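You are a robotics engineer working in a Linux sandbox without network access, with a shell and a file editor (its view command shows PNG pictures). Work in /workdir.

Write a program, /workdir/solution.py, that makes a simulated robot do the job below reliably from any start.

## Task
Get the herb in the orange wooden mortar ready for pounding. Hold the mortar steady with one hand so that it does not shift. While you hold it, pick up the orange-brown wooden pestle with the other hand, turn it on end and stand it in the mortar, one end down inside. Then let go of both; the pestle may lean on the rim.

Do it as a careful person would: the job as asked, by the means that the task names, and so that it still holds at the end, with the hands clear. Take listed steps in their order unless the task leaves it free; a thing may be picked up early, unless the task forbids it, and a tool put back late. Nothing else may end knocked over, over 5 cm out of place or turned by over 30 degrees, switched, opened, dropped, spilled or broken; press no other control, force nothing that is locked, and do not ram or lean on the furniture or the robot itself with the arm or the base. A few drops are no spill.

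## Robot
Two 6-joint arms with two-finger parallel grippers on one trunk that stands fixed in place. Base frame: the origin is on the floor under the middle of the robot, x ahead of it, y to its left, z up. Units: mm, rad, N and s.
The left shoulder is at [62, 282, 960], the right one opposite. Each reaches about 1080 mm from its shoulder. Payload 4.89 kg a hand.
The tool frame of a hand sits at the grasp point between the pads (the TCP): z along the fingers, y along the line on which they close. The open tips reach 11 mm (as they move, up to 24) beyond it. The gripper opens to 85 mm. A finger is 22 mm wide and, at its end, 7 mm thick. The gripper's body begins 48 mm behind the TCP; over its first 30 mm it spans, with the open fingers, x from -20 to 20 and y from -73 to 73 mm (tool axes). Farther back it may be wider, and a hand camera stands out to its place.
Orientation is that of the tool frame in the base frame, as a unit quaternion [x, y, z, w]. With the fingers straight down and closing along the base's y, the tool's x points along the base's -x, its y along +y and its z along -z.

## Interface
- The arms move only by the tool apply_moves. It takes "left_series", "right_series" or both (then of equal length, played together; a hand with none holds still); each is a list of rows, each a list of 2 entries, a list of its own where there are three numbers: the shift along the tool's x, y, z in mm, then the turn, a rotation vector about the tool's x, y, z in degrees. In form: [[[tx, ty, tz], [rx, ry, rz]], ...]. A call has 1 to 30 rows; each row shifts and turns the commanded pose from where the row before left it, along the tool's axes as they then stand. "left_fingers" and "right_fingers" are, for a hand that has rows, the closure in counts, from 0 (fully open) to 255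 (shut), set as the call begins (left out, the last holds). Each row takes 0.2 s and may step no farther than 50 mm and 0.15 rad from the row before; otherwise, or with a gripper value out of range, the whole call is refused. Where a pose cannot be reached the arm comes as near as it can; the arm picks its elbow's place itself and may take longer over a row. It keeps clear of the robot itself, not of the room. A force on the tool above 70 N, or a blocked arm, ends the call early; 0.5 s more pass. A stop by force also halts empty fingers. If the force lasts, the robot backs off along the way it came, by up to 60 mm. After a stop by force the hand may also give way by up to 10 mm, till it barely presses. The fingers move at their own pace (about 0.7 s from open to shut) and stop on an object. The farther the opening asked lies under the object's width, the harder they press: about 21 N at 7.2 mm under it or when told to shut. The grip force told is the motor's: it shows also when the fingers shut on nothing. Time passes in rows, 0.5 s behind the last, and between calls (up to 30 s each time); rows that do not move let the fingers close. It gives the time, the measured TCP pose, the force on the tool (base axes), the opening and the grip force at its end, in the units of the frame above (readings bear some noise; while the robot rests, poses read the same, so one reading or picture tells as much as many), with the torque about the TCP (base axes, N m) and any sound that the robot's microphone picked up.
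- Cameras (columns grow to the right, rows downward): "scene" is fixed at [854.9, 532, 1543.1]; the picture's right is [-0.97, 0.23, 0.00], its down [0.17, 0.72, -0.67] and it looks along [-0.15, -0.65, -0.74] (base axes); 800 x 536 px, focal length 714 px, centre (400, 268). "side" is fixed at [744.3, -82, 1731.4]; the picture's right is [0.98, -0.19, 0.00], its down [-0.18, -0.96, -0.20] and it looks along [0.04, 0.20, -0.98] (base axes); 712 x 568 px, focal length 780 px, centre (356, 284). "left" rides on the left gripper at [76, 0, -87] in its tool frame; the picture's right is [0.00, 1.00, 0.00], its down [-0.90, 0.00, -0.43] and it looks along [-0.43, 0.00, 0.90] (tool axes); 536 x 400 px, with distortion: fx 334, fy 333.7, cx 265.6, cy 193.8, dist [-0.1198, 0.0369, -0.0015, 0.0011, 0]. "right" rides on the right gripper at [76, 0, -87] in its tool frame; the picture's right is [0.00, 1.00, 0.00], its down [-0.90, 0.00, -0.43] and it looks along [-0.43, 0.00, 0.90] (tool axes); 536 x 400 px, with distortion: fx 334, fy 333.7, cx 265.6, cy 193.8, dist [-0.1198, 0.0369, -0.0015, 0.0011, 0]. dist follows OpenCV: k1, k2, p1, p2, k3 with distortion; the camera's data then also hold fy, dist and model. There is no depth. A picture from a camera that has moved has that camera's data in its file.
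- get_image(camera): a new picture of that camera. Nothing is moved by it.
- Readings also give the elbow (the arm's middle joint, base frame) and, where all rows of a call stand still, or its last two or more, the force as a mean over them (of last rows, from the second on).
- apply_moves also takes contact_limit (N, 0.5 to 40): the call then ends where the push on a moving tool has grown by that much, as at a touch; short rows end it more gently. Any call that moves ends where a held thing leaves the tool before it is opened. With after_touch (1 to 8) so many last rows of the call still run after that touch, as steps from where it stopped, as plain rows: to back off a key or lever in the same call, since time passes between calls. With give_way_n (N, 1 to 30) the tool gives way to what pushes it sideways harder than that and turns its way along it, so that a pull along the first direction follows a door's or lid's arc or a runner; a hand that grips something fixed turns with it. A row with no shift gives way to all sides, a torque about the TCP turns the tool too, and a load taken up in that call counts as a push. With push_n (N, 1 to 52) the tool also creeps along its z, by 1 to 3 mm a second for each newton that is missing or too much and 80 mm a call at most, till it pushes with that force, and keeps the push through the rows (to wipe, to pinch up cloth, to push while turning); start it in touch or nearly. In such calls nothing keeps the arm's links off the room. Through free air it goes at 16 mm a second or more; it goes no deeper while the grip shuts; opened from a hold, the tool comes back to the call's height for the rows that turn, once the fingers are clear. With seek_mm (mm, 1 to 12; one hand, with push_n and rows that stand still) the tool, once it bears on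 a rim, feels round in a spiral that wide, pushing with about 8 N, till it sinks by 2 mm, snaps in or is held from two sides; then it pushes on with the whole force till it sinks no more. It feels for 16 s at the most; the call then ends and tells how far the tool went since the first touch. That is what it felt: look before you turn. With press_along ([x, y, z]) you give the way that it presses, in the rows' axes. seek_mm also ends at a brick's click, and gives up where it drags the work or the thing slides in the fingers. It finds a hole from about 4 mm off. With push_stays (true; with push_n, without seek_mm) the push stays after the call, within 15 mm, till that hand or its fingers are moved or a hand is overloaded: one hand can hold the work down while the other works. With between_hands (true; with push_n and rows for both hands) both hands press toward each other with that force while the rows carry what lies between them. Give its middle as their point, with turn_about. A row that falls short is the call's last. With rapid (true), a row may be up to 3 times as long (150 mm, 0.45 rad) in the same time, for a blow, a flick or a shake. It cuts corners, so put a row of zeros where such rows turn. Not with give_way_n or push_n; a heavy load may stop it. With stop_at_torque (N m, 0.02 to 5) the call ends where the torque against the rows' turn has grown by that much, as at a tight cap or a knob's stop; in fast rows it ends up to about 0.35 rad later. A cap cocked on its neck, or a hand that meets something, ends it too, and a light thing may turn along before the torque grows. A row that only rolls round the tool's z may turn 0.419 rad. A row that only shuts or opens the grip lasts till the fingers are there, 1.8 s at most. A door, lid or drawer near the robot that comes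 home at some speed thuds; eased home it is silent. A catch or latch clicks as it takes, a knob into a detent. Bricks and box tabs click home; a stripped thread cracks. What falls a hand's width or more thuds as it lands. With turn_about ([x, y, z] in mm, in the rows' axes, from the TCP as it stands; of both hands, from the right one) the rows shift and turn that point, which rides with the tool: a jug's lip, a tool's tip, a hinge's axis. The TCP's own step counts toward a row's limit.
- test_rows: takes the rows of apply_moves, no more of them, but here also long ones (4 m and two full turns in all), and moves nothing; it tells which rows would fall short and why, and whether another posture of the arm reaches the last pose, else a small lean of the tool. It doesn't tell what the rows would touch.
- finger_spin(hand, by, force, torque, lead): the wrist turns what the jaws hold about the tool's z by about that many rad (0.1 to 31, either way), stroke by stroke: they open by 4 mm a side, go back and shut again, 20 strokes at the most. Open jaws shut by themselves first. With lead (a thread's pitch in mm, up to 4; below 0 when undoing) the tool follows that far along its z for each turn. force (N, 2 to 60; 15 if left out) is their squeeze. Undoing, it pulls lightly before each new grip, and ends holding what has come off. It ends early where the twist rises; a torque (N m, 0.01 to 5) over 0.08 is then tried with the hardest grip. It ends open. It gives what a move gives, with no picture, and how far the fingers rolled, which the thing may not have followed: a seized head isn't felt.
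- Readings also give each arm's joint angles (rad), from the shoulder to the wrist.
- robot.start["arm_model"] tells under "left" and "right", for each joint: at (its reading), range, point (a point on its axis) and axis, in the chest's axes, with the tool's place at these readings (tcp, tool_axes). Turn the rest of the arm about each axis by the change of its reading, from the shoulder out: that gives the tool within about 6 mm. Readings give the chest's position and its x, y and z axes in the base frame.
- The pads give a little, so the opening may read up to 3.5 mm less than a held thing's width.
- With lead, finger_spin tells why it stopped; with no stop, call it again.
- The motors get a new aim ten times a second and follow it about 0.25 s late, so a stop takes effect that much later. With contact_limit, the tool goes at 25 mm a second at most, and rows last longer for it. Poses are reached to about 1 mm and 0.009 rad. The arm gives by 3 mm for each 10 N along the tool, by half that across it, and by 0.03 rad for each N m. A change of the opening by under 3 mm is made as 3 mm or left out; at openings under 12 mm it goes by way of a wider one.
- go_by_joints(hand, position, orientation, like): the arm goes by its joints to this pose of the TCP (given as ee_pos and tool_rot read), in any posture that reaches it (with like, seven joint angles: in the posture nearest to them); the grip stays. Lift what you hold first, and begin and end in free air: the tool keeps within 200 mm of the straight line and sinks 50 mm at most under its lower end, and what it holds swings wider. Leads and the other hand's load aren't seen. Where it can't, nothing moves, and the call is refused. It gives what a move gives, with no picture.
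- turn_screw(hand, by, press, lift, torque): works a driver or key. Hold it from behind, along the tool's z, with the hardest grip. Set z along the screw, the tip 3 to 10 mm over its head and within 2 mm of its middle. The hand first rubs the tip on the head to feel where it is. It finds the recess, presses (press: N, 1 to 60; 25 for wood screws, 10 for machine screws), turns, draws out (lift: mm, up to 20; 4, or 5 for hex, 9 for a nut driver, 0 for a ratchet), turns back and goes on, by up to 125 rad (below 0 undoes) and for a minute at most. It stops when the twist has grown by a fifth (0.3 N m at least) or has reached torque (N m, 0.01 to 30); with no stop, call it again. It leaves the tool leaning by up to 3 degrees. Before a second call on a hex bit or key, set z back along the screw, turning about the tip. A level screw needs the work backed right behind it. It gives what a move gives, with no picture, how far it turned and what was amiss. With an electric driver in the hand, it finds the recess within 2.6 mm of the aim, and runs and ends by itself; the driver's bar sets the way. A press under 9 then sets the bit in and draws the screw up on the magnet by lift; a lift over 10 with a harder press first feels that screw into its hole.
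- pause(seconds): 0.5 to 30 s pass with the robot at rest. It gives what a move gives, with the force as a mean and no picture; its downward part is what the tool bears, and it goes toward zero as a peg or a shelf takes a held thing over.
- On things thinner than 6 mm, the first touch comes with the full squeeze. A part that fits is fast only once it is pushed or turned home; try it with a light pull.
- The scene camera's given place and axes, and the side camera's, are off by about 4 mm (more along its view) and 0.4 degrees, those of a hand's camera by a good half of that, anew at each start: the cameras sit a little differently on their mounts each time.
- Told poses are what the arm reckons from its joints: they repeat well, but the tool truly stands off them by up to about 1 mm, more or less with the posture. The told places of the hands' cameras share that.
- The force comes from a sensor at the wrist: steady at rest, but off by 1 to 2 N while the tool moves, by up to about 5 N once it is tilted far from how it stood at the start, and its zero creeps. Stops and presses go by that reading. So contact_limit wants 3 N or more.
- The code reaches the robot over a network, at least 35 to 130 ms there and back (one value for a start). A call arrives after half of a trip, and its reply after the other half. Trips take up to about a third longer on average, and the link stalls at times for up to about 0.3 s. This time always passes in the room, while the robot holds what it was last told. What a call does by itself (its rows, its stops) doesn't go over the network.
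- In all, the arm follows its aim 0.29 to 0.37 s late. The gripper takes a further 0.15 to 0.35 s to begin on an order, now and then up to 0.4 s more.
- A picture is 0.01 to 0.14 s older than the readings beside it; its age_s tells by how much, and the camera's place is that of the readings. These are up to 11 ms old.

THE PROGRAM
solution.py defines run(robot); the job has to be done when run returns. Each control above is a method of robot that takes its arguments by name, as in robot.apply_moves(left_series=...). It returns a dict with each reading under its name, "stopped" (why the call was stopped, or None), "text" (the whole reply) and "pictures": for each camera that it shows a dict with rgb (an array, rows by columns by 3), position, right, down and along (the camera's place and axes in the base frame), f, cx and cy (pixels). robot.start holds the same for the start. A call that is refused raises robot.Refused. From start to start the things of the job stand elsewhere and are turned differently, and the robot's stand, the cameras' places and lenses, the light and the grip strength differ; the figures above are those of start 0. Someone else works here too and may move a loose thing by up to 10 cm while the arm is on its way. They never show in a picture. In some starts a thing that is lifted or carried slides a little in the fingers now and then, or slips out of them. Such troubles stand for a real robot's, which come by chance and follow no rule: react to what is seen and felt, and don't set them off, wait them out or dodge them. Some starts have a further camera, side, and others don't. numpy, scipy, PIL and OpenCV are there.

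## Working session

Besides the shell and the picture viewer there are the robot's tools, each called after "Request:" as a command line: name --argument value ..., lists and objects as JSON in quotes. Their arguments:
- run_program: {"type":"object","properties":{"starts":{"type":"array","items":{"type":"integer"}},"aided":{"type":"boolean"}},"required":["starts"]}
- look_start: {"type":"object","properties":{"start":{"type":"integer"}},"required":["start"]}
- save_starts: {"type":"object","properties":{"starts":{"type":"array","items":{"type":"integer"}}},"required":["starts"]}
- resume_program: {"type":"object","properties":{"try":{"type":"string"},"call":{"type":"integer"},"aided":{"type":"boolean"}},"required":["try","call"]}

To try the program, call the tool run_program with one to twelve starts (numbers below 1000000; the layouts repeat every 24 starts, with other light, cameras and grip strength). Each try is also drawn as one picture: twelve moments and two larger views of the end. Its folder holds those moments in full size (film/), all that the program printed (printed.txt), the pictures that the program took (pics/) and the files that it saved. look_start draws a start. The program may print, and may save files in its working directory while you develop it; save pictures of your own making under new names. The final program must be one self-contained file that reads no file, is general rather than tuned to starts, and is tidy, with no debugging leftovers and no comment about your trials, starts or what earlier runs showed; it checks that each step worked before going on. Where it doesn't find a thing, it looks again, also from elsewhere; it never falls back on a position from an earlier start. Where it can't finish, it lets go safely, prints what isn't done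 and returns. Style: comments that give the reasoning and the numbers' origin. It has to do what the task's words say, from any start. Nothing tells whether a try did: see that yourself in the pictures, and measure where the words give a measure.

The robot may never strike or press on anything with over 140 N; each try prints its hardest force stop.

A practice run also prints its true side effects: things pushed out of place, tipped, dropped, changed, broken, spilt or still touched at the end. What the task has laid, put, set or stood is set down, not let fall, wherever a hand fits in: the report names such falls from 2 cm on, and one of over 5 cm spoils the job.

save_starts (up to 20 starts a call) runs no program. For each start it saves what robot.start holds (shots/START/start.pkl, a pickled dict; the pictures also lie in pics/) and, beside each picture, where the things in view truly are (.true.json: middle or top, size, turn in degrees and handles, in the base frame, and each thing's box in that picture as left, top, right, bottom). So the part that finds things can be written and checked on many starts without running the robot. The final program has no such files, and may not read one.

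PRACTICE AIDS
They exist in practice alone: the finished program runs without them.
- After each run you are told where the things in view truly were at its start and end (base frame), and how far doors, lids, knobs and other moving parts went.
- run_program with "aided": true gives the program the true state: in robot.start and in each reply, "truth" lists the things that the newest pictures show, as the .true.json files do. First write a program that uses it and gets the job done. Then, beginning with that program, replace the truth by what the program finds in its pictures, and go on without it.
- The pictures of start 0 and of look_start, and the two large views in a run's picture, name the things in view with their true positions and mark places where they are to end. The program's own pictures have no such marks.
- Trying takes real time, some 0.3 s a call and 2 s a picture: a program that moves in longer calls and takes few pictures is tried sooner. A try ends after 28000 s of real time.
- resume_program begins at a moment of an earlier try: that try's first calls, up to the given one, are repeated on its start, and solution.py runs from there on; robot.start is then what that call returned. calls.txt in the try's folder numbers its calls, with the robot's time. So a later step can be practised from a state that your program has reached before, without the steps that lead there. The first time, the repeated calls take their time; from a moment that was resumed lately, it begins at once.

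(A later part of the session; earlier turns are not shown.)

View /workdir/dev/z.png

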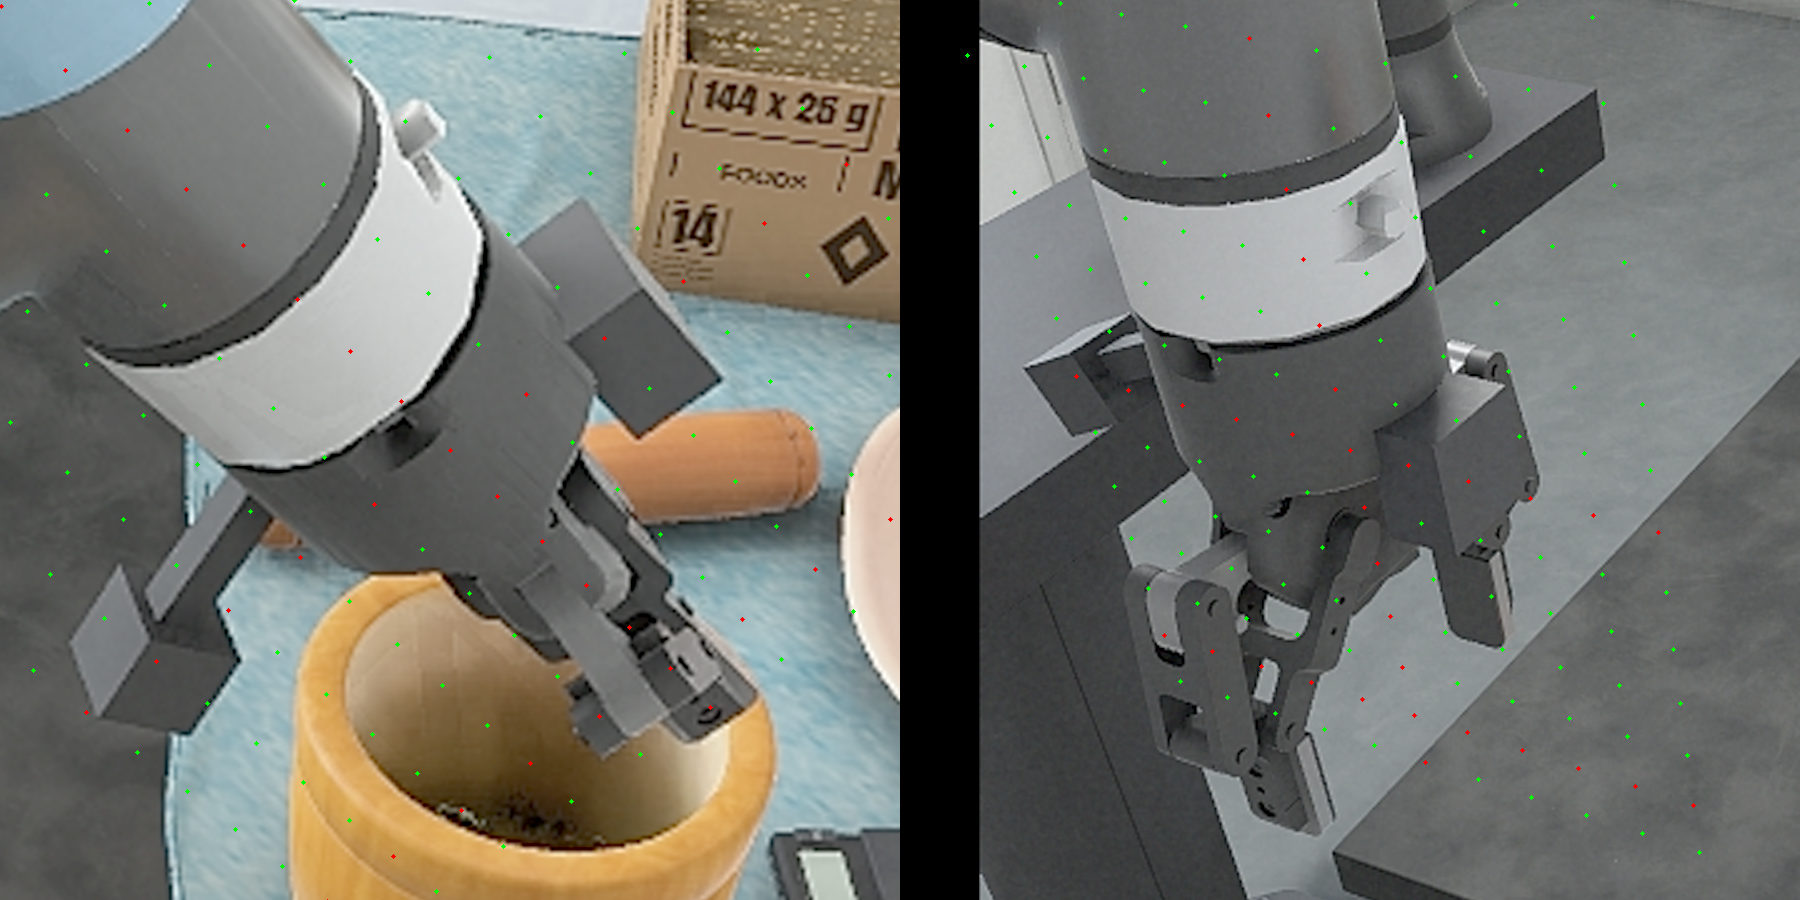

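```bash
cd /workdir; cat > dev/kin.py <<'E'
import numpy as np
from scipy.spatial.transform import Rotation
UP=np.array([0.,0.,1.])
def unit(v):
    v=np.asarray(v,float); return v/np.linalg.norm(v,axis=-1,keepdims=True)
def dot(a,b): return np.sum(a*b,axis=-1,keepdims=True)
def level(a):
    a=np.radians(a); return np.stack([np.cos(a),np.sin(a),0*a],-1)
def frame(z,x):
    z=unit(z); x=unit(x-z*dot(x,z)); return np.stack([x,np.cross(z,x),z],-1)
class Arm:
    def __init__(s,start,hand):
        m=start['arm_model'][hand]; ax=np.array(start['chest axes']); o=np.array(start['chest position'])
        P=o+np.array(m['point'])@ax; n=np.array(m['axis'][1])@ax; a5=np.array(m['axis'][5])@ax; z=np.array(m['tool_axes'][2])@ax; tcp=o+np.array(m['tcp'])@ax
        flat=lambda v: np.linalg.norm(v-n*(v@n))
        s.base=np.array([P[0,0],P[0,1],P[1,2]]); s.upper=flat(P[3]-P[1]); s.fore=flat(P[4]-P[3])
        s.offset=(P[5]-s.base)@n; s.l5=abs((tcp-P[5])@a5); s.l6=(tcp-P[5])@z
    def posture(s,p,z):
        C=p-s.l6*z; v=C-s.base
        th=np.arctan2(v[...,1],v[...,0])-np.arcsin(s.offset/np.hypot(v[...,0],v[...,1]))
        n=level(np.degrees(th)+90); a=np.cross(z,n); s5=np.linalg.norm(a,axis=-1); a=unit(a)
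        W=C-s.l5*a; F=W-s.offset*n; v=F-s.base; D=np.linalg.norm(v,axis=-1,keepdims=True); u=v/D
        al=np.clip((D*D+s.upper**2-s.fore**2)/(2*D),-s.upper,s.upper)
        E=s.base+al*u+np.sqrt(s.upper**2-al**2)*np.cross(u,n)
        return C,W,F,E,a,s5,s.upper+s.fore-D[...,0]
    def roll(s,p,R):
        a=s.posture(p,R[...,2])[4]
        return np.degrees(np.arctan2(dot(a,R[...,1]),-dot(a,R[...,0])))[...,0]
    def balls(s,p,R,w):
        k=w/85
        L=[(0,w/2+4,12-12*k*k,12),(0,w/2+7,-10-12*k*k,12),(0,w/2+22,-32-14*k*k,16),(0,w/4+40,-50-19*k,16),(0,55+7*k,-69-24*k,16)]
        L=[(x,sg*y,z,r) for x,y,z,r in L for sg in (1,-1)]+[(0,0,-68,24),(0,0,-108,42),(0,0,-150,42),(0,0,-195,44),(82,0,-99,21),(55,0,-115,12),(-52,0,-100,28)]
        L=np.array(L); X=p[...,None,:]+np.einsum('...ij,kj->...ki',R,L[:,:3])
        C,W,F,E,*_=s.posture(p,R[...,2])
        Y=np.stack([C,(C+W)/2,W,(W+F)/2,F,.8*F+.2*E,.6*F+.4*E],-2)
        return np.concatenate([X,Y],-2),np.r_[L[:,3],58,45,58,45,58,45,45]
def gap(A,ra,B,rb):
    return (np.linalg.norm(A[...,:,None,:]-B[...,None,:,:],axis=-1)-ra[:,None]-rb).min((-1,-2))
def cyl(A,ra,top,r=61.5):
    d=A-top; h=np.hypot(d[...,0],d[...,1])-r; v=d[...,2]
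    return (np.hypot(np.maximum(h,0),np.maximum(v,0))+np.minimum(np.maximum(h,v),0)-ra).min(-1)
E
cat > dev/search.py <<'E'
import sys,pickle,itertools; sys.path.insert(0,'dev')
from kin import *
np.set_printoptions(precision=0,suppress=True,linewidth=200)
st=pickle.load(open('shots/5/start.pkl','rb')); A={h:Arm(st,h) for h in('left','right')}
for h in A: print(vars(A[h]))
log=pickle.load(open('runs/003_start5/log.pkl','rb'))
for r in log[-4:-3]:
  for h in A:
    p=np.array(r[h+'_ee_pos']);R=Rotation.from_quat(r[h+'_tool_rot']).as_matrix()
    print(h,np.radians(A[h].roll(p,R))*1000,r[h+'_joint angles'],A[h].posture(p,R[:,2])[3],r[h+'_elbow'])
def rotax(ax,deg): return Rotation.from_rotvec(ax*np.radians(deg)[...,None]).as_matrix()
for M in ([946,-124],[896,-74]):
  top=np.array([*M,861.]); res=[]
  G=np.array(list(itertools.product(range(-90,1,15),range(0,360,20),[30,40],[1,-1])),float)
  hd,lam,t,cam=G.T; tr=np.radians(t)[:,None]
  z=np.cos(tr)*level(hd)-np.sin(tr)*UP; R0=frame(z,-UP*cam[:,None])
  for psi,tilt,side in itertools.product(range(0,91,15),[30,40,50],[1,-1]):
    zh=np.sin(np.radians(tilt))*level(psi)-np.cos(np.radians(tilt))*UP; Rh=frame(zh,-UP)
    ph=top+54*level(psi-90*side)-5*UP+4*level(psi)
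    H,rh=A['right'].balls(ph,Rh,12); po=A['right'].posture(ph,zh)
    bucket=cyl(H,rh,np.array([M[0]+97,M[1]-316,890.]),168)
    m=[]
    for lift,off,th,w,back in [(120,0,12,31,0),(75,0,12,31,0),(35,-3,12,31,0),(0,-6,12,31,0),(0,-6,27,31,0),(0,-6,27,60,0),(0,-6,27,60,50)]:
        Q=rotax(level(lam+90),th+0*lam); foot=top+(-70+lift)*UP+off*level(lam); ax=Q@UP
        R=Q@R0; p=foot+115*ax-back*R[...,2]
        B,rb=A['left'].balls(p,R,w); Pz=foot[:,None]+np.linspace(0,164,9)[:,None]*ax[:,None]
        q=A['left'].posture(p,R[...,2])
        m.append([gap(B,rb,H,rh),gap(Pz,np.full(9,17.),H,rh),cyl(B,rb,top),(B[...,2]-rb).min(-1)-750,q[6],175-abs(A['left'].roll(p,R)),np.degrees(np.arcsin(q[5]))])
    m=np.array(m).min(0); sc=(m/np.array([40,20,12,50,20,10,30])[:,None]).min(0)
    i=sc.argmax(); res.append((sc[i],psi,tilt,side,G[i],m[:,i],bucket,po[6]))
  for r in sorted(res,key=lambda r:-r[0])[:16]: print('%.2f'%r[0],*r[1:6],'bucket %.0f reach %.0f'%r[6:])
  print()
E
python3 dev/search.py
```

```text
{'base': array([ 60., 420., 960.]), 'upper': np.float64(425.040934218101), 'fore': np.float64(391.99403674692513), 'offset': np.float64(-133.9485253579408), 'l5': np.float64(99.93962399274281), 'l6': np.float64(242.0506499980259)}
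{'base': array([  60., -420.,  960.]), 'upper': np.float64(425.01843650180643), 'fore': np.float64(392.02443186617904), 'offset': np.float64(134.01626536065044), 'l5': np.float64(100.06822402400716), 'l6': np.float64(242.02456000898235)}
left -553.6989986941337 [0.342, 1.056, 0.0, 1.002, 2.496, 1.868, 0.553] [ 409.  296. 1169.] [405.9, 288.9, 1169.1]
right -215.90542613128372 [0.077, 0.918, 0.0, 1.086, 2.684, 1.4, -0.215] [ 397. -394. 1218.] [396.0, -387.0, 1218.1]
0.10 75 50 -1 [-60.  80.  40.   1.] [  6.   2.  10.  75.  17. 151.  33.] bucket 88 reach 125
0.10 15 50 1 [-60.  80.  40.   1.] [  4.   2.  10.  75.  17. 151.  33.] bucket 47 reach 143
0.10 45 50 1 [-90. 160.  30.   1.] [  5.   2.   8.  84.   4. 107.  27.] bucket 27 reach 98
0.10 75 50 1 [-90. 160.  30.   1.] [  9.   2.   8.  84.   4. 107.  27.] bucket 8 reach 26
0.10 90 50 1 [-90. 160.  30.   1.] [  9.   2.   8.  84.   4. 107.  27.] bucket 7 reach -22
0.10 90 50 -1 [-75. 100.  40.   1.] [  6.   2.  17.  54.   8. 133.  24.] bucket 55 reach 86
0.10 30 50 1 [-75. 100.  40.   1.] [  5.   2.  17.  54.   8. 133.  24.] bucket 31 reach 125
0.10 60 50 1 [-90. 160.  30.   1.] [ 10.   2.   8.  84.   4. 107.  27.] bucket 24 reach 65
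0.10 0 50 1 [-30.  40.  30.   1.] [  5.   2.   6. 113.  21. 163.  64.] bucket 71 reach 148
0.06 75 40 1 [-75. 100.  40.   1.] [ 13.   1.  17.  54.   8. 133.  24.] bucket 10 reach 13
0.06 90 40 1 [-75. 100.  40.   1.] [  8.   1.  17.  54.   8. 133.  24.] bucket 9 reach -28
0.06 60 40 1 [-75. 100.  40.   1.] [ 10.   1.  17.  54.   8. 133.  24.] bucket 25 reach 50
0.06 45 40 1 [-75. 100.  40.   1.] [  5.   1.  17.  54.   8. 133.  24.] bucket 35 reach 82
0.06 90 40 -1 [-60.  80.  40.   1.] [  2.   1.  10.  75.  17. 151.  33.] bucket 56 reach 79
0.04 30 40 1 [-45.  40.  30.   1.] [  2.   1.   7. 108.   9. 169.  48.] bucket 35 reach 107
0.02 60 50 -1 [-60.  60.  40.   1.] [  3.   2.   8.  94.   0. 151.  33.] bucket 105 reach 146

0.10 75 50 -1 [-90.  60.  30.   1.] [ 9.  2. 12. 53. 21. 78.  6.] bucket 83 reach 162
0.10 60 50 -1 [-90.  60.  30.   1.] [ 7.  2. 12. 53. 21. 78.  6.] bucket 91 reach 180
0.10 15 50 1 [-90.  60.  30.   1.] [ 8.  2. 12. 53. 21. 78.  6.] bucket 47 reach 175
0.10 45 50 1 [-90.  60.  30.   1.] [14.  2. 12. 53. 21. 78.  6.] bucket 27 reach 136
0.10 90 50 1 [-90.  60.  30.   1.] [ 6.  2. 12. 53. 21. 78.  6.] bucket 7 reach 21
0.10 90 50 -1 [-90.  60.  30.   1.] [12.  2. 12. 53. 21. 78.  6.] bucket 55 reach 128
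0.10 60 50 1 [-90.  60.  30.   1.] [17.  2. 12. 53. 21. 78.  6.] bucket 24 reach 104
0.10 30 50 1 [-90.  60.  30.   1.] [11.  2. 12. 53. 21. 78.  6.] bucket 31 reach 161
0.10 75 50 1 [-90.  60.  30.   1.] [11.  2. 12. 53. 21. 78.  6.] bucket 8 reach 66
0.10 0 50 1 [-90.  60.  30.   1.] [ 5.  2. 12. 53. 21. 78.  6.] bucket 71 reach 178
0.10 45 50 -1 [-90.  60.  30.   1.] [ 6.  2. 12. 53. 21. 78.  6.] bucket 103 reach 184
0.06 75 40 -1 [-90.  60.  30.   1.] [ 4.  1. 12. 53. 21. 78.  6.] bucket 89 reach 148
0.06 60 40 1 [-90.  80.  30.   1.] [13.  1. 17. 27. 12. 93.  3.] bucket 25 reach 89
0.06 90 40 1 [-90. 100.  30.   1.] [  5.   1.  17.  11.  14. 107.   4.] bucket 9 reach 12
0.06 90 40 -1 [-90.  60.  30.   1.] [ 7.  1. 12. 53. 21. 78.  6.] bucket 56 reach 118
0.06 30 40 1 [-90.  60.  30.   1.] [ 4.  1. 12. 53. 21. 78.  6.] bucket 35 reach 143
```

```bash
cd /workdir; python3 - <<'E'
s=open('dev/kin.py').read()
a=s.index("        L=[(0,w/2+4"); b=s.index("        L=np.array(L)")
s=s[:a]+"""        e=13*k*k
        L=[(5,w/2+3,18-e,7),(5,w/2+5,0-e,8),(7,w/2+12,-18-e,9),(7,w/2+24,-28-e,9),(8,w/4+40,-46-18*k,11),(7,55+7*k,-64-23*k,10)]
        L=[(sx*x,sg*y,z,r) for x,y,z,r in L for sg in (1,-1) for sx in(1,-1)]+[(0,0,-68,24),(0,0,-108,42),(0,0,-150,42),(0,0,-195,44),(82,0,-99,21),(55,0,-115,12),(-52,0,-100,28)]
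"""+s[b:]
open('dev/kin.py','w').write(s)
s=open('dev/search.py').read()
s=s.replace("[(120,0,12,31,0),(75,0,12,31,0),(35,-3,12,31,0),(0,-6,12,31,0),(0,-6,27,31,0),(0,-6,27,60,0),(0,-6,27,60,50)]","[(120,33,18,31,0),(80,20,18,31,0),(40,7,18,31,0),(0,-6,18,31,0),(0,-6,27,31,0),(0,-6,27,52,0),(0,-6,27,52,50)]").replace('foot+115*ax','foot+125*ax').replace('[30,40],[1,-1]','[30,40,50],[1,-1]').replace('[30,40,50],[1,-1]):','[35,45,55],[1,-1]):').replace('range(0,91,15)','range(-15,91,15)')
open('dev/search.py','w').write(s)
E
python3 dev/search.py | tail -n +5
```

```text
0.85 90 55 1 [-60. 120.  50.   1.] [ 34.  21.  23.  95.  56. 145.  45.] bucket 8 reach -20
0.85 75 55 1 [-75. 100.  50.   1.] [ 34.  21.  23.  95.  21. 126.  30.] bucket 9 reach 30
0.76 60 55 1 [-75. 100.  50.   1.] [ 31.  22.  23.  95.  21. 126.  30.] bucket 24 reach 69
0.75 30 55 1 [ 0. 80. 50.  1.] [ 30.  22.  12. 120.  21. 143.  82.] bucket 35 reach 130
0.73 15 55 1 [-15.  60.  40.   1.] [ 29.  22.  12. 121.  18. 154.  74.] bucket 51 reach 148
0.73 45 55 1 [ 0. 80. 40.  1.] [ 29.  22.  13. 121.  41. 141.  84.] bucket 30 reach 103
0.72 90 45 1 [-60. 120.  40.   1.] [ 29.  19.  26.  54.  54. 152.  41.] bucket 8 reach -25
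0.70 75 45 1 [-75. 100.  50.   1.] [ 28.  19.  23.  95.  21. 126.  30.] bucket 9 reach 20
0.70 90 55 -1 [-30.  60.  30.   1.] [ 28.  21.  14. 112.  39. 159.  63.] bucket 50 reach 88
0.68 75 55 -1 [-45.  60.  30.   1.] [ 27.  19.  15.  89.  25. 166.  47.] bucket 72 reach 130
0.62 60 45 1 [-75. 100.  50.   1.] [ 25.  20.  23.  95.  21. 126.  30.] bucket 25 reach 59
0.62 0 55 1 [-45.  60.  40.   1.] [ 25.  23.  13. 117.  14. 167.  46.] bucket 74 reach 153
0.58 45 45 1 [ 0. 80. 50.  1.] [ 23.  20.  12. 120.  21. 143.  82.] bucket 34 reach 92
0.58 90 35 1 [-60. 120.  40.   1.] [ 23.  17.  26.  54.  54. 152.  41.] bucket 12 reach -32
0.57 75 35 1 [-75. 100.  40.   1.] [ 23.  17.  25.  63.  12. 134.  24.] bucket 12 reach 6
0.55 30 45 1 [-30.  60.  40.   1.] [ 22.  19.  13. 121.  22. 164.  60.] bucket 37 reach 118

0.85 90 55 1 [-60. 120.  50.   1.] [ 34.  21.  23.  95. 124. 142.  43.] bucket 8 reach 24
0.85 75 55 1 [-75. 100.  50.   1.] [ 34.  21.  23.  95.  88. 122.  28.] bucket 9 reach 71
0.80 60 55 1 [-90. 100.  50.   1.] [34. 22. 22. 95. 61. 95. 24.] bucket 15 reach 108
0.76 45 55 1 [-90. 100.  50.   1.] [30. 23. 22. 95. 61. 95. 24.] bucket 30 reach 140
0.75 15 55 1 [-15.  60.  50.   1.] [ 30.  22.  12. 120.  57. 159.  68.] bucket 51 reach 180
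0.75 30 55 1 [ 0. 80. 50.  1.] [ 30.  22.  12. 120.  87. 144.  80.] bucket 35 reach 165
0.73 0 55 1 [-45.  40.  40.   1.] [ 29.  22.  13. 121.  42. 162.  47.] bucket 74 reach 182
0.72 90 45 1 [-60. 120.  40.   1.] [ 29.  19.  26.  55. 122. 150.  38.] bucket 8 reach 17
0.72 60 45 1 [-90. 100.  50.   1.] [29. 20. 22. 95. 61. 95. 24.] bucket 25 reach 98
0.70 75 55 -1 [-45.  40.  30.   1.] [ 28.  22.  14. 117.  63. 169.  46.] bucket 72 reach 167
0.70 75 45 1 [-75. 100.  50.   1.] [ 28.  19.  23.  95.  88. 122.  28.] bucket 9 reach 60
0.70 90 55 -1 [-30.  60.  30.   1.] [ 28.  21.  14. 112. 106. 160.  60.] bucket 50 reach 131
0.69 60 55 -1 [-60.  40.  30.   1.] [ 27.  20.  15. 102.  43. 156.  31.] bucket 86 reach 184
0.65 -15 55 1 [-45.  40.  40.   1.] [ 26.  23.  13. 121.  42. 162.  47.] bucket 91 reach 171
0.62 45 45 1 [-90. 100.  50.   1.] [25. 21. 22. 95. 61. 95. 24.] bucket 34 reach 129
0.60 45 55 -1 [-75.  40.  30.   1.] [ 26.  18.  16.  88.  16. 136.  18.] bucket 100 reach 189
```

```bash
cd /workdir; cat > dev/exp1.py <<'E'
def rotax(ax,deg): return Rotation.from_rotvec(ax*np.radians(deg)).as_matrix()
def counts(w): return int(round(np.clip((85-w)/85*255,0,255)))
class X:
    def __init__(s,robot):
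        s.robot=robot; s.r=robot.start; s.A={h:Arm(robot.start,h) for h in('left','right')}; s.log=[]
    def pose(s,h): return np.array(s.r[h+'_ee_pos']),Rotation.from_quat(s.r[h+'_tool_rot']).as_matrix()
    def line(s,h,p1,R1,step=35,turn=7):
        p0,R0=s.pose(h); A=s.A[h]; r0,r1=A.roll(p0,R0),A.roll(p1,R1)
        n=int(np.ceil(max(np.linalg.norm(p1-p0)/step,np.hypot(r1-r0,np.degrees(np.linalg.norm(R1[:,2]-R0[:,2])))/turn*1.2,1)))
        u=np.linspace(0,1,n+1)[:,None]; p=p0+u*(p1-p0); z=unit(R0[:,2]+u*(R1[:,2]-R0[:,2])); a=A.posture(p,z)[4]; r=np.radians(r0+u*(r1-r0))
        R=frame(z,-a*np.cos(r)+np.cross(z,-a)*np.sin(r))
        assert np.abs(R[-1]-R1).max()<1e-3,(R[-1],R1)
        return p,R
    def play(s,h,p,R,tag,fingers=None,**kw):
        rs=[[(R[i].T@(p[i+1]-p[i])).tolist(),Rotation.from_matrix(R[i].T@R[i+1]).as_rotvec(degrees=True).tolist()] for i in range(len(p)-1)]
        for i in range(0,len(rs),30):
            a={h+'_series':rs[i:i+30]}
            if fingers is not None: a[h+'_fingers']=fingers
            s.r=s.robot.apply_moves(**a,**kw); s.log.append(s.r)
            if s.r['stopped']: break
        q,Q=s.pose(h); r=s.r
        print(tag,h,r['time_s'],'err',np.round(q-p[-1],1),np.round(Rotation.from_matrix(Q@R[-1].T).as_rotvec(degrees=True),1),r['stopped'],'F',r['left_wrist_force'],r['right_wrist_force'],'open',r[h+'_opening'],r[h+'_grip_force'],[k+str(v)[:150] for k,v in r.items() if ' ' in k and 'chest' not in k and 'joint' not in k])
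    def go(s,h,p,R,tag,step=35,turn=7,**kw): s.play(h,*s.line(h,p,R,step,turn),tag,**kw)
    def grip(s,h,f,tag,n=1):
        p,R=s.pose(h); s.play(h,np.array([p]*(n+1)),np.array([R]*(n+1)),tag,fingers=f)
    def pic(s,c):
        r=s.robot.get_image(camera=c); s.log.append(r)
        T={x['name']:x for x in r['truth']}
        print('   ',c,[(T[n]['centre'],T[n]['yaw'],T[n]['tilt'],T[n]['foot_top_z']) for n in('wooden mortar','wooden pestle') if n in T])
        return T
def run(robot):
    import pickle
    b=X(robot)
    T={x['name']:x for x in robot.start['truth']}
    psi,tilt=20.,48.
    zh=np.sin(np.radians(tilt))*level(psi)-np.cos(np.radians(tilt))*UP; Rh=frame(zh,-UP)
    top=np.array([*T['wooden mortar']['centre'][:2],861.])
    Rl=frame(np.sin(np.radians(20))*level(psi)-np.cos(np.radians(20))*UP,-UP)
    b.go('right',top+110*UP-20*level(psi),Rl,'look'); T=b.pic('right')
    top=np.array([*T['wooden mortar']['centre'][:2],861.])
    ph=top+54*level(psi-90)-3*UP-3*level(psi)
    b.go('right',ph+60*UP-50*level(psi),Rh,'pre',fingers=counts(36)); T=b.pic('right')
    top=np.array([*T['wooden mortar']['centre'][:2],861.])
    ph=top+54*level(psi-90)-3*UP-3*level(psi)
    b.go('right',ph+45*UP,Rh,'over'); 
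    b.go('right',ph,Rh,'down',step=5,contact_limit=5); b.pic('right')
    b.grip('right',255,'pinch'); b.pic('right'); b.pic('scene')
    t=np.radians(40)
    def grasp(T):
        d=level(T['wooden pestle']['yaw']); P=np.array(T['wooden pestle']['centre'])
        return P-40*d+11*UP,frame(np.sin(t)*d-np.cos(t)*UP,d)
    T=b.pic('side'); g,Rg=grasp(T)
    b.go('left',g+120*UP,Rg,'look',fingers=counts(58)); T=b.pic('left'); g,Rg=grasp(T)
    b.go('left',g+45*UP,Rg,'pre'); T=b.pic('left'); g,Rg=grasp(T)
    b.go('left',g+5*UP,Rg,'down',step=5,contact_limit=5)
    b.go('left',g-12*UP,Rg,'touch',step=1.5,contact_limit=4); print(b.pose('left'))
    b.go('left',g,Rg,'back'); b.pic('left')
    b.grip('left',255,'grip'); b.pic('left')
    b.go('left',g+50*UP,Rg,'lift',step=15); b.pic('left'); b.pic('scene')
    hd,lam=-35.,90.
    R0=frame(np.cos(t)*level(hd)-np.sin(t)*UP,-UP)
    def place(lift,off,th):
        Q=rotax(level(lam+90),th); foot=top+(-70+lift)*UP+off*level(lam)
        return foot+(122+7)*(Q@UP)+(Q@R0)@[0,0,-8.4]*1,Q@R0
    def place(lift,off,th):
        Q=rotax(level(lam+90),th); foot=top+(-70+lift)*UP+off*level(lam)
        return foot+122*(Q@UP)-11*np.cos(t)*(Q@level(hd))*1/np.cos(t),Q@R0
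    p,R=place(120,33,18)
    b.go('left',np.array([*g[:2],p[2]]),Rg,'raise')
    b.go('left',np.array([*g[:2],p[2]]),R,'turn'); b.pic('left'); b.pic('scene')
    b.go('left',p,R,'carry'); b.pic('left'); b.pic('scene'); b.pic('side')
    b.go('left',*place(15,-1,18),'insert',step=5,contact_limit=5); b.pic('left')
    b.go('left',*place(-15,-11,18),'floor',step=1.5,contact_limit=4); b.pic('left'); b.pic('scene'); b.pic('side')
    p,R=b.pose('left'); ax=rotax(level(lam+90),18)@UP; p=p+1.5*ax
    b.go('left',p,R,'ease')
    foot=p-122*ax+11*(rotax(level(lam+90),18)@level(hd))
    Qs=np.array([rotax(level(lam+90),a) for a in np.arange(0,16,.6)])
    b.play('left',foot+Qs@(p-foot),Qs@R,'lean',contact_limit=3); b.pic('left'); b.pic('scene')
    b.grip('left',counts(54),'open'); b.pic('left')
    p,R=b.pose('left'); b.go('left',p-80*R[:,2],R,'away',step=15); b.pic('left')
    b.grip('right',counts(34),'open')
    b.go('right',ph+45*UP-10*level(psi),Rh,'up',step=10); b.go('right',ph+70*UP-120*level(psi),Rh,'away'); b.pic('right'); b.pic('left');b.pic('scene'); b.pic('side')
    pickle.dump(b.log,open('log.pkl','wb'))
E
cat dev/kin.py dev/exp1.py > solution.py
```

```text
(no output)
```

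Request:
run_program --starts '[17]' --aided true

```text
start 17: the program ran to its end; ended at 67 s after 53 calls; force stops 0; side effects: none; picture: runs/004_start17/film.png
truly, at the start (base frame, mm): wooden mortar middle [946.0, -124.0, 805.0], turned -90.0 degrees; wooden pestle middle [963.0, 77.0, 766.0], turned 16.0 degrees; mortar top [946.0, -124.0, 776.0], turned -90.0 degrees
truly, at the end (base frame, mm): wooden mortar middle [948.0, -124.0, 805.0], turned -92.0 degrees; wooden pestle middle [950.0, -99.0, 858.0], turned -94.0 degrees; sealer power key middle [1018.0, -202.0, 770.0], slid to -0.0 (shut 0.0, open 2.0); scale power key middle [1042.0, -65.0, 762.0], slid to -0.0 (shut 0.0, open 1.0); scale tare key middle [1047.0, -101.0, 762.0], slid to -0.0 (shut 0.0, open 1.0); pocket scale middle [1068.0, -80.0, 757.0], turned -83.0 degrees; heat sealer middle [1048.0, -181.0, 760.0], turned 24.0 degrees; sealer jaw middle [1056.0, -150.0, 760.0], turned to 14.7 degrees (shut 15.0, open 0.0); plastic spoon middle [1144.0, 53.0, 756.0], turned 97.0 degrees; sealed sachet middle [1065.0, 215.0, 796.0], turned -94.0 degrees; sealed sachet middle [1064.0, 219.0, 797.0], turned -94.0 degrees; sealed sachet middle [1066.0, 223.0, 796.0], turned -94.0 degrees; sealed sachet middle [1066.0, 227.0, 797.0], turned -94.0 degrees; sealed sachet middle [1066.0, 232.0, 797.0], turned -94.0 degrees; sealed sachet middle [1063.0, 237.0, 797.0], turned -94.0 degrees; sealed sachet middle [1064.0, 241.0, 796.0], turned -94.0 degrees
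truly, parts that move: scale tare key slides from 0 (shut) to 1 (open) mm: -0 at the start, -0 to -0 on the way, -0 at the end; scale power key slides from 0 (shut) to 1 (open) mm: -0 at the start, -0 to -0 on the way, -0 at the end; sealer jaw turns from 15 (shut) to 0 (open) degrees: 14.7 at the start, 14.7 to 14.7 on the way, 14.7 at the end; sealer power key slides from 0 (shut) to 2 (open) mm: -0 at the start, -0 to -0 on the way, -0 at the end
49.0, -124.0, 805.0], -92.0, 0, [750.0, 861.0]), ([946.0, -105.0, 871.0], -92.0, 102, [771.0, 970.0])]
    scene [([949.0, -124.0, 805.0], -92.0, 0, [750.0, 861.0]), ([946.0, -105.0, 871.0], -92.0, 102, [771.0, 970.0])]
    side [([949.0, -124.0, 805.0], -92.0, 0, [750.0, 861.0]), ([946.0, -105.0, 871.0], -92.0, 102, [771.0, 970.0])]
ease left 51.9 err [ 0.2  0.4 -1.2] [ 0.   0.1 -0. ] None F [1.4, -2.7, 0.4] [0.4, -1.2, -0.7] open 32.3 22.2 []
lean left 56.4 err [ 0.9 -9.5  6.6] [ 5.2 -0.3 -0.4] stopped in row 19 (left hand): the force on the tool changed by as much as was asked; the commanded pose now lies on the row's line, as far along as the tool got F [1.6, -2.8, 1.2] [0.2, -0.7, -0.4] open 32.3 22.4 ["stopped in row 19 (left hand)the force on the tool changed by as much as was asked; the commanded pose now lies on the row's line, as far along as the tool got"]
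    left [([948.0, -124.0, 805.0], -93.0, 0, [750.0, 861.0]), ([947.0, -91.0, 867.0], -91.0, 109, [770.0, 964.0])]
    scene [([948.0, -124.0, 805.0], -93.0, 0, [750.0, 861.0]), ([947.0, -91.0, 867.0], -91.0, 109, [770.0, 964.0])]
open left 58.5 err [-0.2 -0.3  0.2] [0. 0. 0.] None F [1.8, -2.6, 2.0] [0.3, -1.0, -0.6] open 54.0 0.1 ['left_mean force[1.72, -2.6, 1.43]', 'right_mean force[0.22, -1.12, -0.47]']
    left [([948.0, -124.0, 805.0], -93.0, 0, [750.0, 861.0]), ([950.0, -99.0, 858.0], -94.0, 110, [767.0, 948.0])]
away left 60.6 err [-0.   0.  -0.7] [0.  0.  0.1] None F [1.7, -2.2, 1.6] [0.3, -1.5, -0.7] open 54.0 0.1 []
    left [([948.0, -124.0, 805.0], -92.0, 0, [750.0, 861.0]), ([950.0, -99.0, 858.0], -94.0, 110, [767.0, 948.0])]
open right 62.4 err [-0.1  0.   0.1] [0.1 0.  0.1] None F [2.0, -2.4, 1.7] [0.5, -1.1, -0.6] open 33.6 0.0 ['left_mean force[2.03, -2.33, 1.65]', 'right_mean force[0.39, -1.03, -0.56]']
up right 64.2 err [ 0.1 -0.  -0.5] [ 0.2  0.2 -0.4] None F [1.9, -2.4, 1.6] [0.2, -0.7, -1.5] open 33.6 0.0 []
away right 65.9 err [0.3 0.2 0. ] [-0.2 -0.3  0.1] None F [2.0, -2.6, 1.9] [0.9, -0.8, -1.2] open 33.6 0.0 []
    right [([948.0, -124.0, 805.0], -92.0, 0, [750.0, 861.0]), ([950.0, -99.0, 858.0], -94.0, 110, [767.0, 948.0])]
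    left [([948.0, -124.0, 805.0], -92.0, 0, [750.0, 861.0]), ([950.0, -99.0, 858.0], -94.0, 110, [767.0, 948.0])]
    scene [([948.0, -124.0, 805.0], -92.0, 0, [750.0, 861.0]), ([950.0, -99.0, 858.0], -94.0, 110, [767.0, 948.0])]
    side [([948.0, -124.0, 805.0], -92.0, 0, [750.0, 861.0]), ([950.0, -99.0, 858.0], -94.0, 110, [767.0, 948.0])]
```

```bash
cd /workdir; cut -c1-200 runs/004_start17/printed.txt | head -42
```

```text
look right 3.4 err [-0.5  0.9  0.5] [ 0.1  0.1 -0.1] None F [0.1, -0.3, 0.3] [0.5, -0.5, -0.4] open 85.3 0.1 []
    right [([946.0, -124.0, 805.0], -90.0, 0, [750.0, 861.0]), ([963.0, 77.0, 766.0], 16.0, 9, [746.0, 787.0])]
pre right 5.4 err [ 0.5 -0.3  0.5] [ 0.1 -0.2  0.3] None F [0.3, 0.0, 0.0] [0.2, -0.2, -1.2] open 36.4 0.0 []
    right [([946.0, -124.0, 805.0], -90.0, 0, [750.0, 861.0]), ([963.0, 77.0, 766.0], 16.0, 9, [746.0, 787.0])]
over right 6.8 err [-0.5 -0.5 -0.2] [-0.2  0.  -0.1] None F [-0.3, 0.3, 0.2] [0.3, -1.2, -0.8] open 36.4 0.1 []
down right 9.5 err [ 0.7 -0.6 -0.3] [-0.1 -0.  -0.3] None F [0.0, 0.1, 0.3] [0.2, -0.6, -0.3] open 36.4 0.1 []
    right [([946.0, -124.0, 805.0], -90.0, 0, [750.0, 861.0]), ([963.0, 77.0, 766.0], 16.0, 9, [746.0, 787.0])]
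pinch right 11.1 err [0.1 0.3 0.2] [ 0.1  0.3 -0.1] None F [0.2, 0.0, 0.3] [1.0, 0.7, 0.6] open 17.2 22.2 ['left_mean force[0.15, 0.19, 0.11]', 'right_mean force[0.66, 0.11, 0.19]']
    right [([949.0, -124.0, 806.0], -92.0, 0, [750.0, 861.0]), ([963.0, 77.0, 766.0], 16.0, 9, [746.0, 787.0])]
    scene [([949.0, -124.0, 806.0], -92.0, 0, [750.0, 861.0]), ([963.0, 77.0, 766.0], 16.0, 9, [746.0, 787.0])]
    side [([949.0, -124.0, 806.0], -92.0, 0, [750.0, 861.0]), ([963.0, 77.0, 766.0], 16.0, 9, [746.0, 787.0])]
look left 18.1 err [-0.4  0.3 -0.4] [0.2 0.2 0.2] None F [0.2, -1.2, 1.7] [1.2, 0.4, 0.7] open 58.4 0.0 []
    left [([948.0, -124.0, 806.0], -92.0, 0, [750.0, 861.0]), ([963.0, 77.0, 766.0], 16.0, 9, [746.0, 787.0])]
pre left 19.7 err [-0.1 -0.1 -0.3] [-0.1 -0.3 -0.3] None F [0.2, -1.6, 1.2] [1.2, 0.2, 0.9] open 58.4 0.0 []
    left [([948.0, -124.0, 806.0], -92.0, 0, [750.0, 861.0]), ([963.0, 77.0, 766.0], 16.0, 9, [746.0, 787.0])]
down left 22.6 err [-0.1 -0.8 -0.3] [ 0. -0.  0.] None F [0.0, -1.0, 1.4] [0.8, 0.0, 0.7] open 58.4 0.0 []
touch left 25.6 err [0.3 0.5 6. ] [ 0. -0.  0.] stopped in row 12 (left hand): the force on the tool changed by as much as was asked; the commanded pose now lies on the row's line, as far along as the
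(array([924.8,  66.5, 771. ]), array([[ 7.35647252e-01,  2.76401351e-01,  6.18405542e-01],
       [ 2.11266845e-01, -9.61042184e-01,  1.78225253e-01],
       [ 6.43575513e-01, -4.62330104e-04, -7.65382483e-01]]))
back left 26.7 err [ 0.1 -0.4 -0.4] [ 0. -0.  0.] None F [0.2, -1.4, 1.2] [1.4, -1.0, 0.3] open 58.4 0.0 []
    left [([949.0, -124.0, 806.0], -92.0, 0, [750.0, 861.0]), ([963.0, 77.0, 766.0], 16.0, 9, [746.0, 787.0])]
grip left 28.3 err [0.1 0.3 0.1] [0.1 0.  0. ] None F [-0.4, -0.9, 1.5] [1.1, -0.8, -0.2] open 32.3 22.3 ['left_mean force[-0.09, -1.1, 1.33]', 'right_mean force[1.04, -0.89, -0.26]']
    left [([948.0, -124.0, 806.0], -92.0, 0, [750.0, 861.0]), ([963.0, 77.0, 766.0], 16.0, 9, [746.0, 787.0])]
lift left 30.1 err [ 0.1  0.  -0.5] [-0.4  0.3  0. ] None F [0.3, -1.1, -0.3] [0.9, -1.0, -0.3] open 32.3 21.9 []
    left [([948.0, -124.0, 806.0], -92.0, 0, [750.0, 861.0]), ([963.0, 77.0, 816.0], 16.0, 9, [796.0, 836.0])]
    scene [([948.0, -124.0, 806.0], -92.0, 0, [750.0, 861.0]), ([963.0, 77.0, 816.0], 16.0, 9, [797.0, 836.0])]
raise left 32.6 err [-0.6  0.   0.1] [ 0.1  0.1 -0.1] None F [0.2, -1.2, -0.3] [0.9, -1.3, 0.0] open 32.3 21.7 []
turn left 38.9 err [-0.2  0.1  0.8] [ 0.1 -0.2 -0.4] None F [1.6, -2.3, 0.4] [0.6, -1.3, -0.1] open 32.3 22.4 []
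    left [([948.0, -124.0, 806.0], -92.0, 0, [750.0, 861.0]), ([933.0, 47.0, 991.0], -91.0, 102, [891.0, 1090.0])]
    scene [([948.0, -124.0, 806.0], -92.0, 0, [750.0, 861.0]), ([933.0, 47.0, 991.0], -91.0, 102, [891.0, 1090.0])]
carry left 40.9 err [ 1.2 -0.2 -0.8] [ 0.1 -0.2 -0. ] None F [1.1, -2.4, 0.4] [0.8, -0.3, -0.4] open 32.3 21.5 []
    left [([948.0, -124.0, 806.0], -92.0, 0, [750.0, 861.0]), ([947.0, -66.0, 990.0], -90.0, 102, [890.0, 1089.0])]
    scene [([948.0, -124.0, 806.0], -92.0, 0, [750.0, 861.0]), ([947.0, -66.0, 990.0], -90.0, 102, [890.0, 1089.0])]
    side [([948.0, -124.0, 806.0], -92.0, 0, [750.0, 861.0]), ([947.0, -66.0, 990.0], -90.0, 102, [890.0, 1089.0])]
insert left 46.6 err [ 0.5 -0.3  0.5] [-0.3  0.   0.4] None F [1.5, -2.5, 0.8] [0.5, -1.3, -0.3] open 32.3 21.9 []
    left [([948.0, -124.0, 806.0], -92.0, 0, [750.0, 861.0]), ([947.0, -100.0, 886.0], -90.0, 102, [786.0, 985.0])]
floor left 50.4 err [ 0.1  4.8 15.7] [-0.1  0.4  0.4] stopped in row 15 (left hand): the force on the tool changed by as much as was asked; the commanded pose now lies on the row's line, as far along 
    left [([949.0, -124.0, 805.0], -92.0, 0, [750.0, 861.0]), ([946.0, -105.0, 871.0], -92.0, 102, [771.0, 970.0])]
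    scene [([949.0, -124.0, 805.0], -92.0, 0, [750.0, 861.0]), ([946.0, -105.0, 871.0], -92.0, 102, [771.0, 970.0])]
    side [([949.0, -124.0, 805.0], -92.0, 0, [750.0, 861.0]), ([946.0, -105.0, 871.0], -92.0, 102, [771.0, 970.0])]
ease left 51.9 err [ 0.2  0.4 -1.2] [ 0.   0.1 -0. ] None F [1.4, -2.7, 0.4] [0.4, -1.2, -0.7] open 32.3 22.2 []
```

View /workdir/runs/004_start17/film.png

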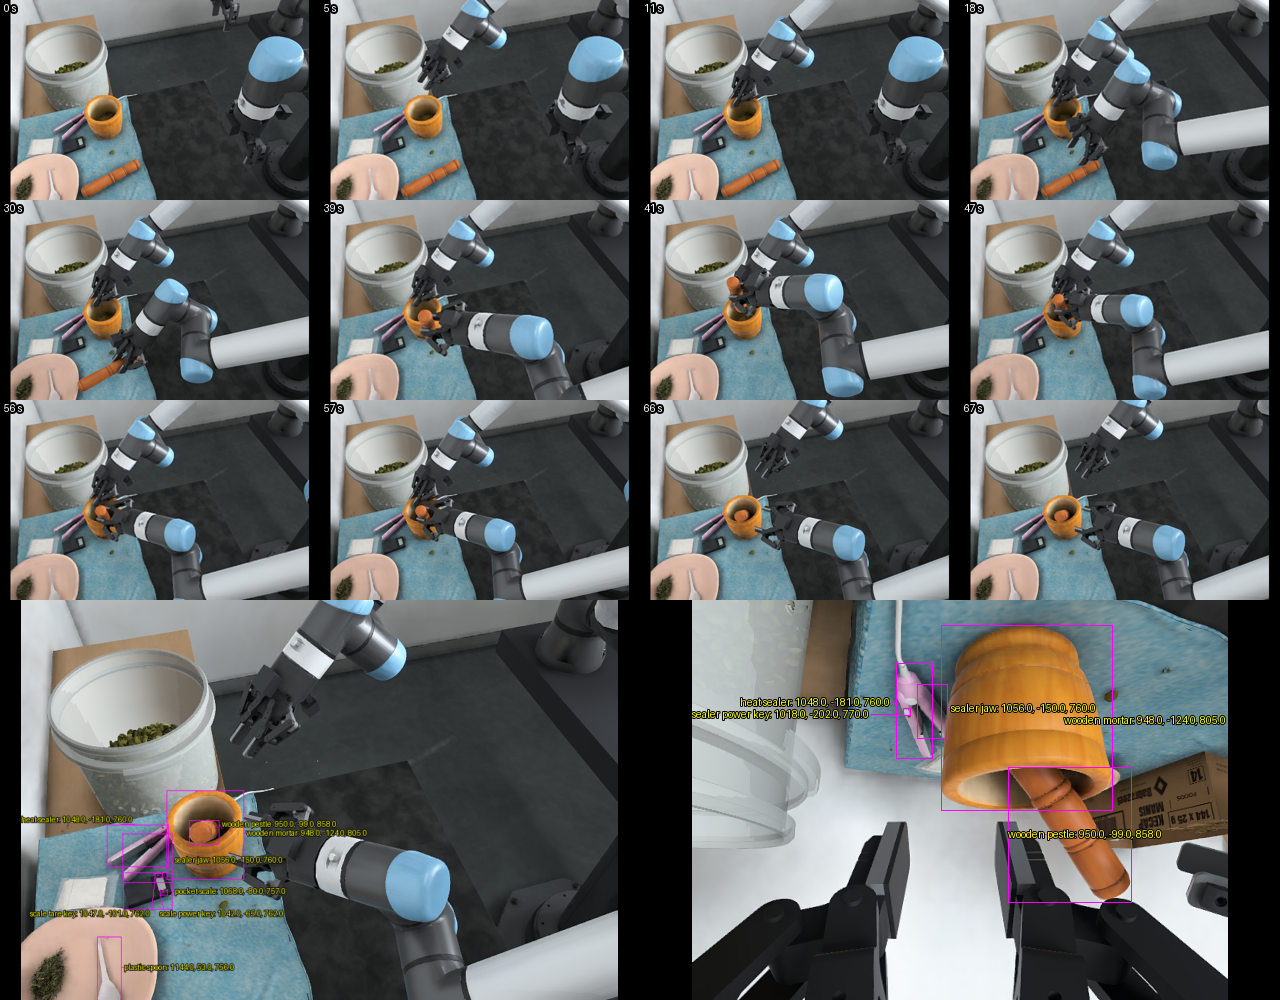

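```bash
cd /workdir; sed -n 28,38p runs/004_start17/calls.txt; python3 - <<'E'
s=open('dev/exp1.py').read()
s=s[:s.index('def run(robot)')]+'''
def run(robot):
    b=X(robot); OFF,TH=8.,10.
    top=np.array([948.5,-124,861.]); t=np.radians(40); hd,lam=-35.,90.
    R0=frame(np.cos(t)*level(hd)-np.sin(t)*UP,-UP)
    def place(lift,off,th):
        Q=rotax(level(lam+90),th); foot=top+(-70+lift)*UP+off*level(lam)
        return foot+122*(Q@UP)-11*(Q@level(hd)),Q@R0
    k=np.tan(np.radians(TH))
    b.go('left',*place(100,OFF+100*k,TH),'over')
    b.go('left',*place(10,OFF+10*k,TH),'insert',step=5,contact_limit=5)
    b.go('left',*place(-15,OFF-15*k,TH),'floor',step=1,contact_limit=3); b.pic('left')
    p,R=b.pose('left'); Q=rotax(level(lam+90),TH); ax=Q@UP
    foot=p-120*ax+11*(Q@level(hd)); print(foot)
    Qs=np.array([rotax(level(lam+90),a) for a in np.arange(0,14,.5)])
    b.play('left',foot+Qs@(p-foot),Qs@R,'lean',contact_limit=3); b.pic('left')
    print('lean angle',TH+Rotation.from_matrix(b.pose('left')[1]@R.T).magnitude()*57.3)
    b.grip('left',counts(38),'open'); b.pic('left')
    b.grip('left',counts(54),'open'); b.pic('left')
    p,R=b.pose('left'); b.go('left',p-80*R[:,2],R,'away',step=15); b.pic('left')
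    b.grip('right',counts(34),'open')
    p,R=b.pose('right');b.go('right',p+45*UP,R,'up',step=10);b.pic('left')
    robot.pause(seconds=20); b.pic('left')
'''
open('dev/exp2.py','w').write(s)
E
cat dev/kin.py dev/exp2.py > solution.py
```

```text
28 39.2 s get_image
29 40.9 s apply_moves
30 41.0 s get_image
31 41.2 s get_image
32 41.3 s get_image
33 46.6 s apply_moves
34 46.8 s get_image
35 50.4 s apply_moves
36 50.5 s get_image
37 50.7 s get_image
38 50.9 s get_image
```

Request:
resume_program --try "runs/004_start17" --call 29 --aided true

```text
start 17: the program ran to its end; ended at 84 s after 17 calls; force stops 0; side effects: none; picture: runs/005_start17/film.png
truly, at the start (base frame, mm): wooden mortar middle [946.0, -124.0, 805.0], turned -90.0 degrees; wooden pestle middle [963.0, 77.0, 766.0], turned 16.0 degrees; mortar top [946.0, -124.0, 776.0], turned -90.0 degrees
truly, at the end (base frame, mm): wooden mortar middle [949.0, -124.0, 805.0], turned -93.0 degrees; wooden pestle middle [946.0, -90.0, 870.0], turned -89.0 degrees; mortar top [949.0, -124.0, 776.0], turned -93.0 degrees; sealer power key middle [1018.0, -202.0, 770.0], slid to -0.0 (shut 0.0, open 2.0); heat sealer middle [1048.0, -181.0, 760.0], turned 24.0 degrees; sealer jaw middle [1056.0, -150.0, 760.0], turned to 14.7 degrees (shut 15.0, open 0.0); scale tare key middle [1047.0, -101.0, 762.0], slid to -0.0 (shut 0.0, open 1.0); scale power key middle [1042.0, -65.0, 762.0], slid to -0.0 (shut 0.0, open 1.0); pocket scale middle [1068.0, -80.0, 757.0], turned -83.0 degrees; filter bag pack middle [1172.0, -104.0, 754.0], turned -102.0 degrees; leaf bucket middle [1043.0, -440.0, 758.0], turned -90.0 degrees; plastic spoon middle [1144.0, 53.0, 756.0], turned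 97.0 degrees; sealed sachet middle [1065.0, 215.0, 796.0], turned -94.0 degrees; sealed sachet middle [1064.0, 219.0, 797.0], turned -94.0 degrees; sealed sachet middle [1066.0, 223.0, 796.0], turned -94.0 degrees; pink plate middle [1175.0, 50.0, 761.0], turned -97.0 degrees
truly, parts that move: scale tare key slides from 0 (shut) to 1 (open) mm: -0 at the start, -0 to -0 on the way, -0 at the end; scale power key slides from 0 (shut) to 1 (open) mm: -0 at the start, -0 to -0 on the way, -0 at the end; sealer jaw turns from 15 (shut) to 0 (open) degrees: 14.7 at the start, 14.7 to 14.7 on the way, 14.7 at the end; sealer power key slides from 0 (shut) to 2 (open) mm: -0 at the start, -0 to -0 on the way, -0 at the end
 left 50.1 err [ 0.   1.3 14.9] [-0.2  0.   0.2] stopped in row 14 (left hand): the force on the tool changed by as much as was asked; the commanded pose now lies on the row's line, as far along as the tool got F [1.7, -2.2, 2.5] [0.5, -1.3, -0.5] open 32.3 22.0 ["stopped in row 14 (left hand)the force on the tool changed by as much as was asked; the commanded pose now lies on the row's line, as far along as the tool got"]
    left [([949.0, -124.0, 805.0], -92.0, 0, [750.0, 861.0]), ([949.0, -103.0, 873.0], -91.0, 97, [773.0, 972.0])]
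[ 948.51067249 -116.95126906  792.91867517]
lean left 54.2 err [  0.8 -11.3   6.1] [ 6.6 -0.1 -0.4] stopped in row 16 (left hand): the force on the tool changed by as much as was asked; the commanded pose now lies on the row's line, as far along as the tool got F [1.4, -2.9, 2.4] [0.3, -1.1, -0.8] open 32.3 21.4 ["stopped in row 16 (left hand)the force on the tool changed by as much as was asked; the commanded pose now lies on the row's line, as far along as the tool got"]
    left [([949.0, -124.0, 805.0], -92.0, 0, [750.0, 861.0]), ([950.0, -93.0, 871.0], -91.0, 101, [771.0, 971.0])]
lean angle 16.90371134962283
open left 56.0 err [-0.1 -0.5 -0.1] [-0.4  0.1  0. ] None F [1.6, -3.1, 1.3] [0.6, -1.1, -0.6] open 37.9 0.0 ['left_mean force[1.6, -2.85, 1.35]', 'right_mean force[0.36, -1.17, -0.61]']
    left [([949.0, -124.0, 805.0], -92.0, 0, [750.0, 861.0]), ([945.0, -90.0, 870.0], -89.0, 108, [771.0, 968.0])]
open left 57.6 err [0. 0. 0.] [0. 0. 0.] None F [1.7, -3.0, 1.4] [0.0, -1.3, -0.6] open 54.0 0.1 ['left_mean force[1.63, -2.96, 1.3]', 'right_mean force[0.35, -1.16, -0.6]']
    left [([949.0, -124.0, 805.0], -92.0, 0, [750.0, 861.0]), ([945.0, -90.0, 870.0], -89.0, 108, [771.0, 968.0])]
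away left 59.8 err [ 0.4 -0.8 -0.9] [-0.1 -0.1 -0.2] None F [1.6, -2.4, 1.5] [-0.2, -1.2, -0.2] open 54.0 0.2 []
    left [([949.0, -124.0, 805.0], -93.0, 0, [750.0, 861.0]), ([945.0, -90.0, 870.0], -89.0, 108, [771.0, 968.0])]
open right 61.4 err [0.  0.  0.1] [0. 0. 0.] None F [1.6, -2.5, 1.4] [0.3, -1.0, -0.8] open 33.6 0.2 ['left_mean force[1.64, -2.44, 1.6]', 'right_mean force[0.29, -1.05, -0.65]']
up right 63.2 err [-0.1 -0.1 -0.4] [-0.  0. -0.] None F [1.8, -2.4, 1.6] [0.2, -1.1, -2.4] open 33.6 0.1 []
    left [([949.0, -124.0, 805.0], -93.0, 0, [750.0, 861.0]), ([946.0, -90.0, 870.0], -89.0, 108, [771.0, 968.0])]
    left [([949.0, -124.0, 805.0], -93.0, 0, [750.0, 861.0]), ([946.0, -90.0, 870.0], -89.0, 108, [771.0, 968.0])]
```

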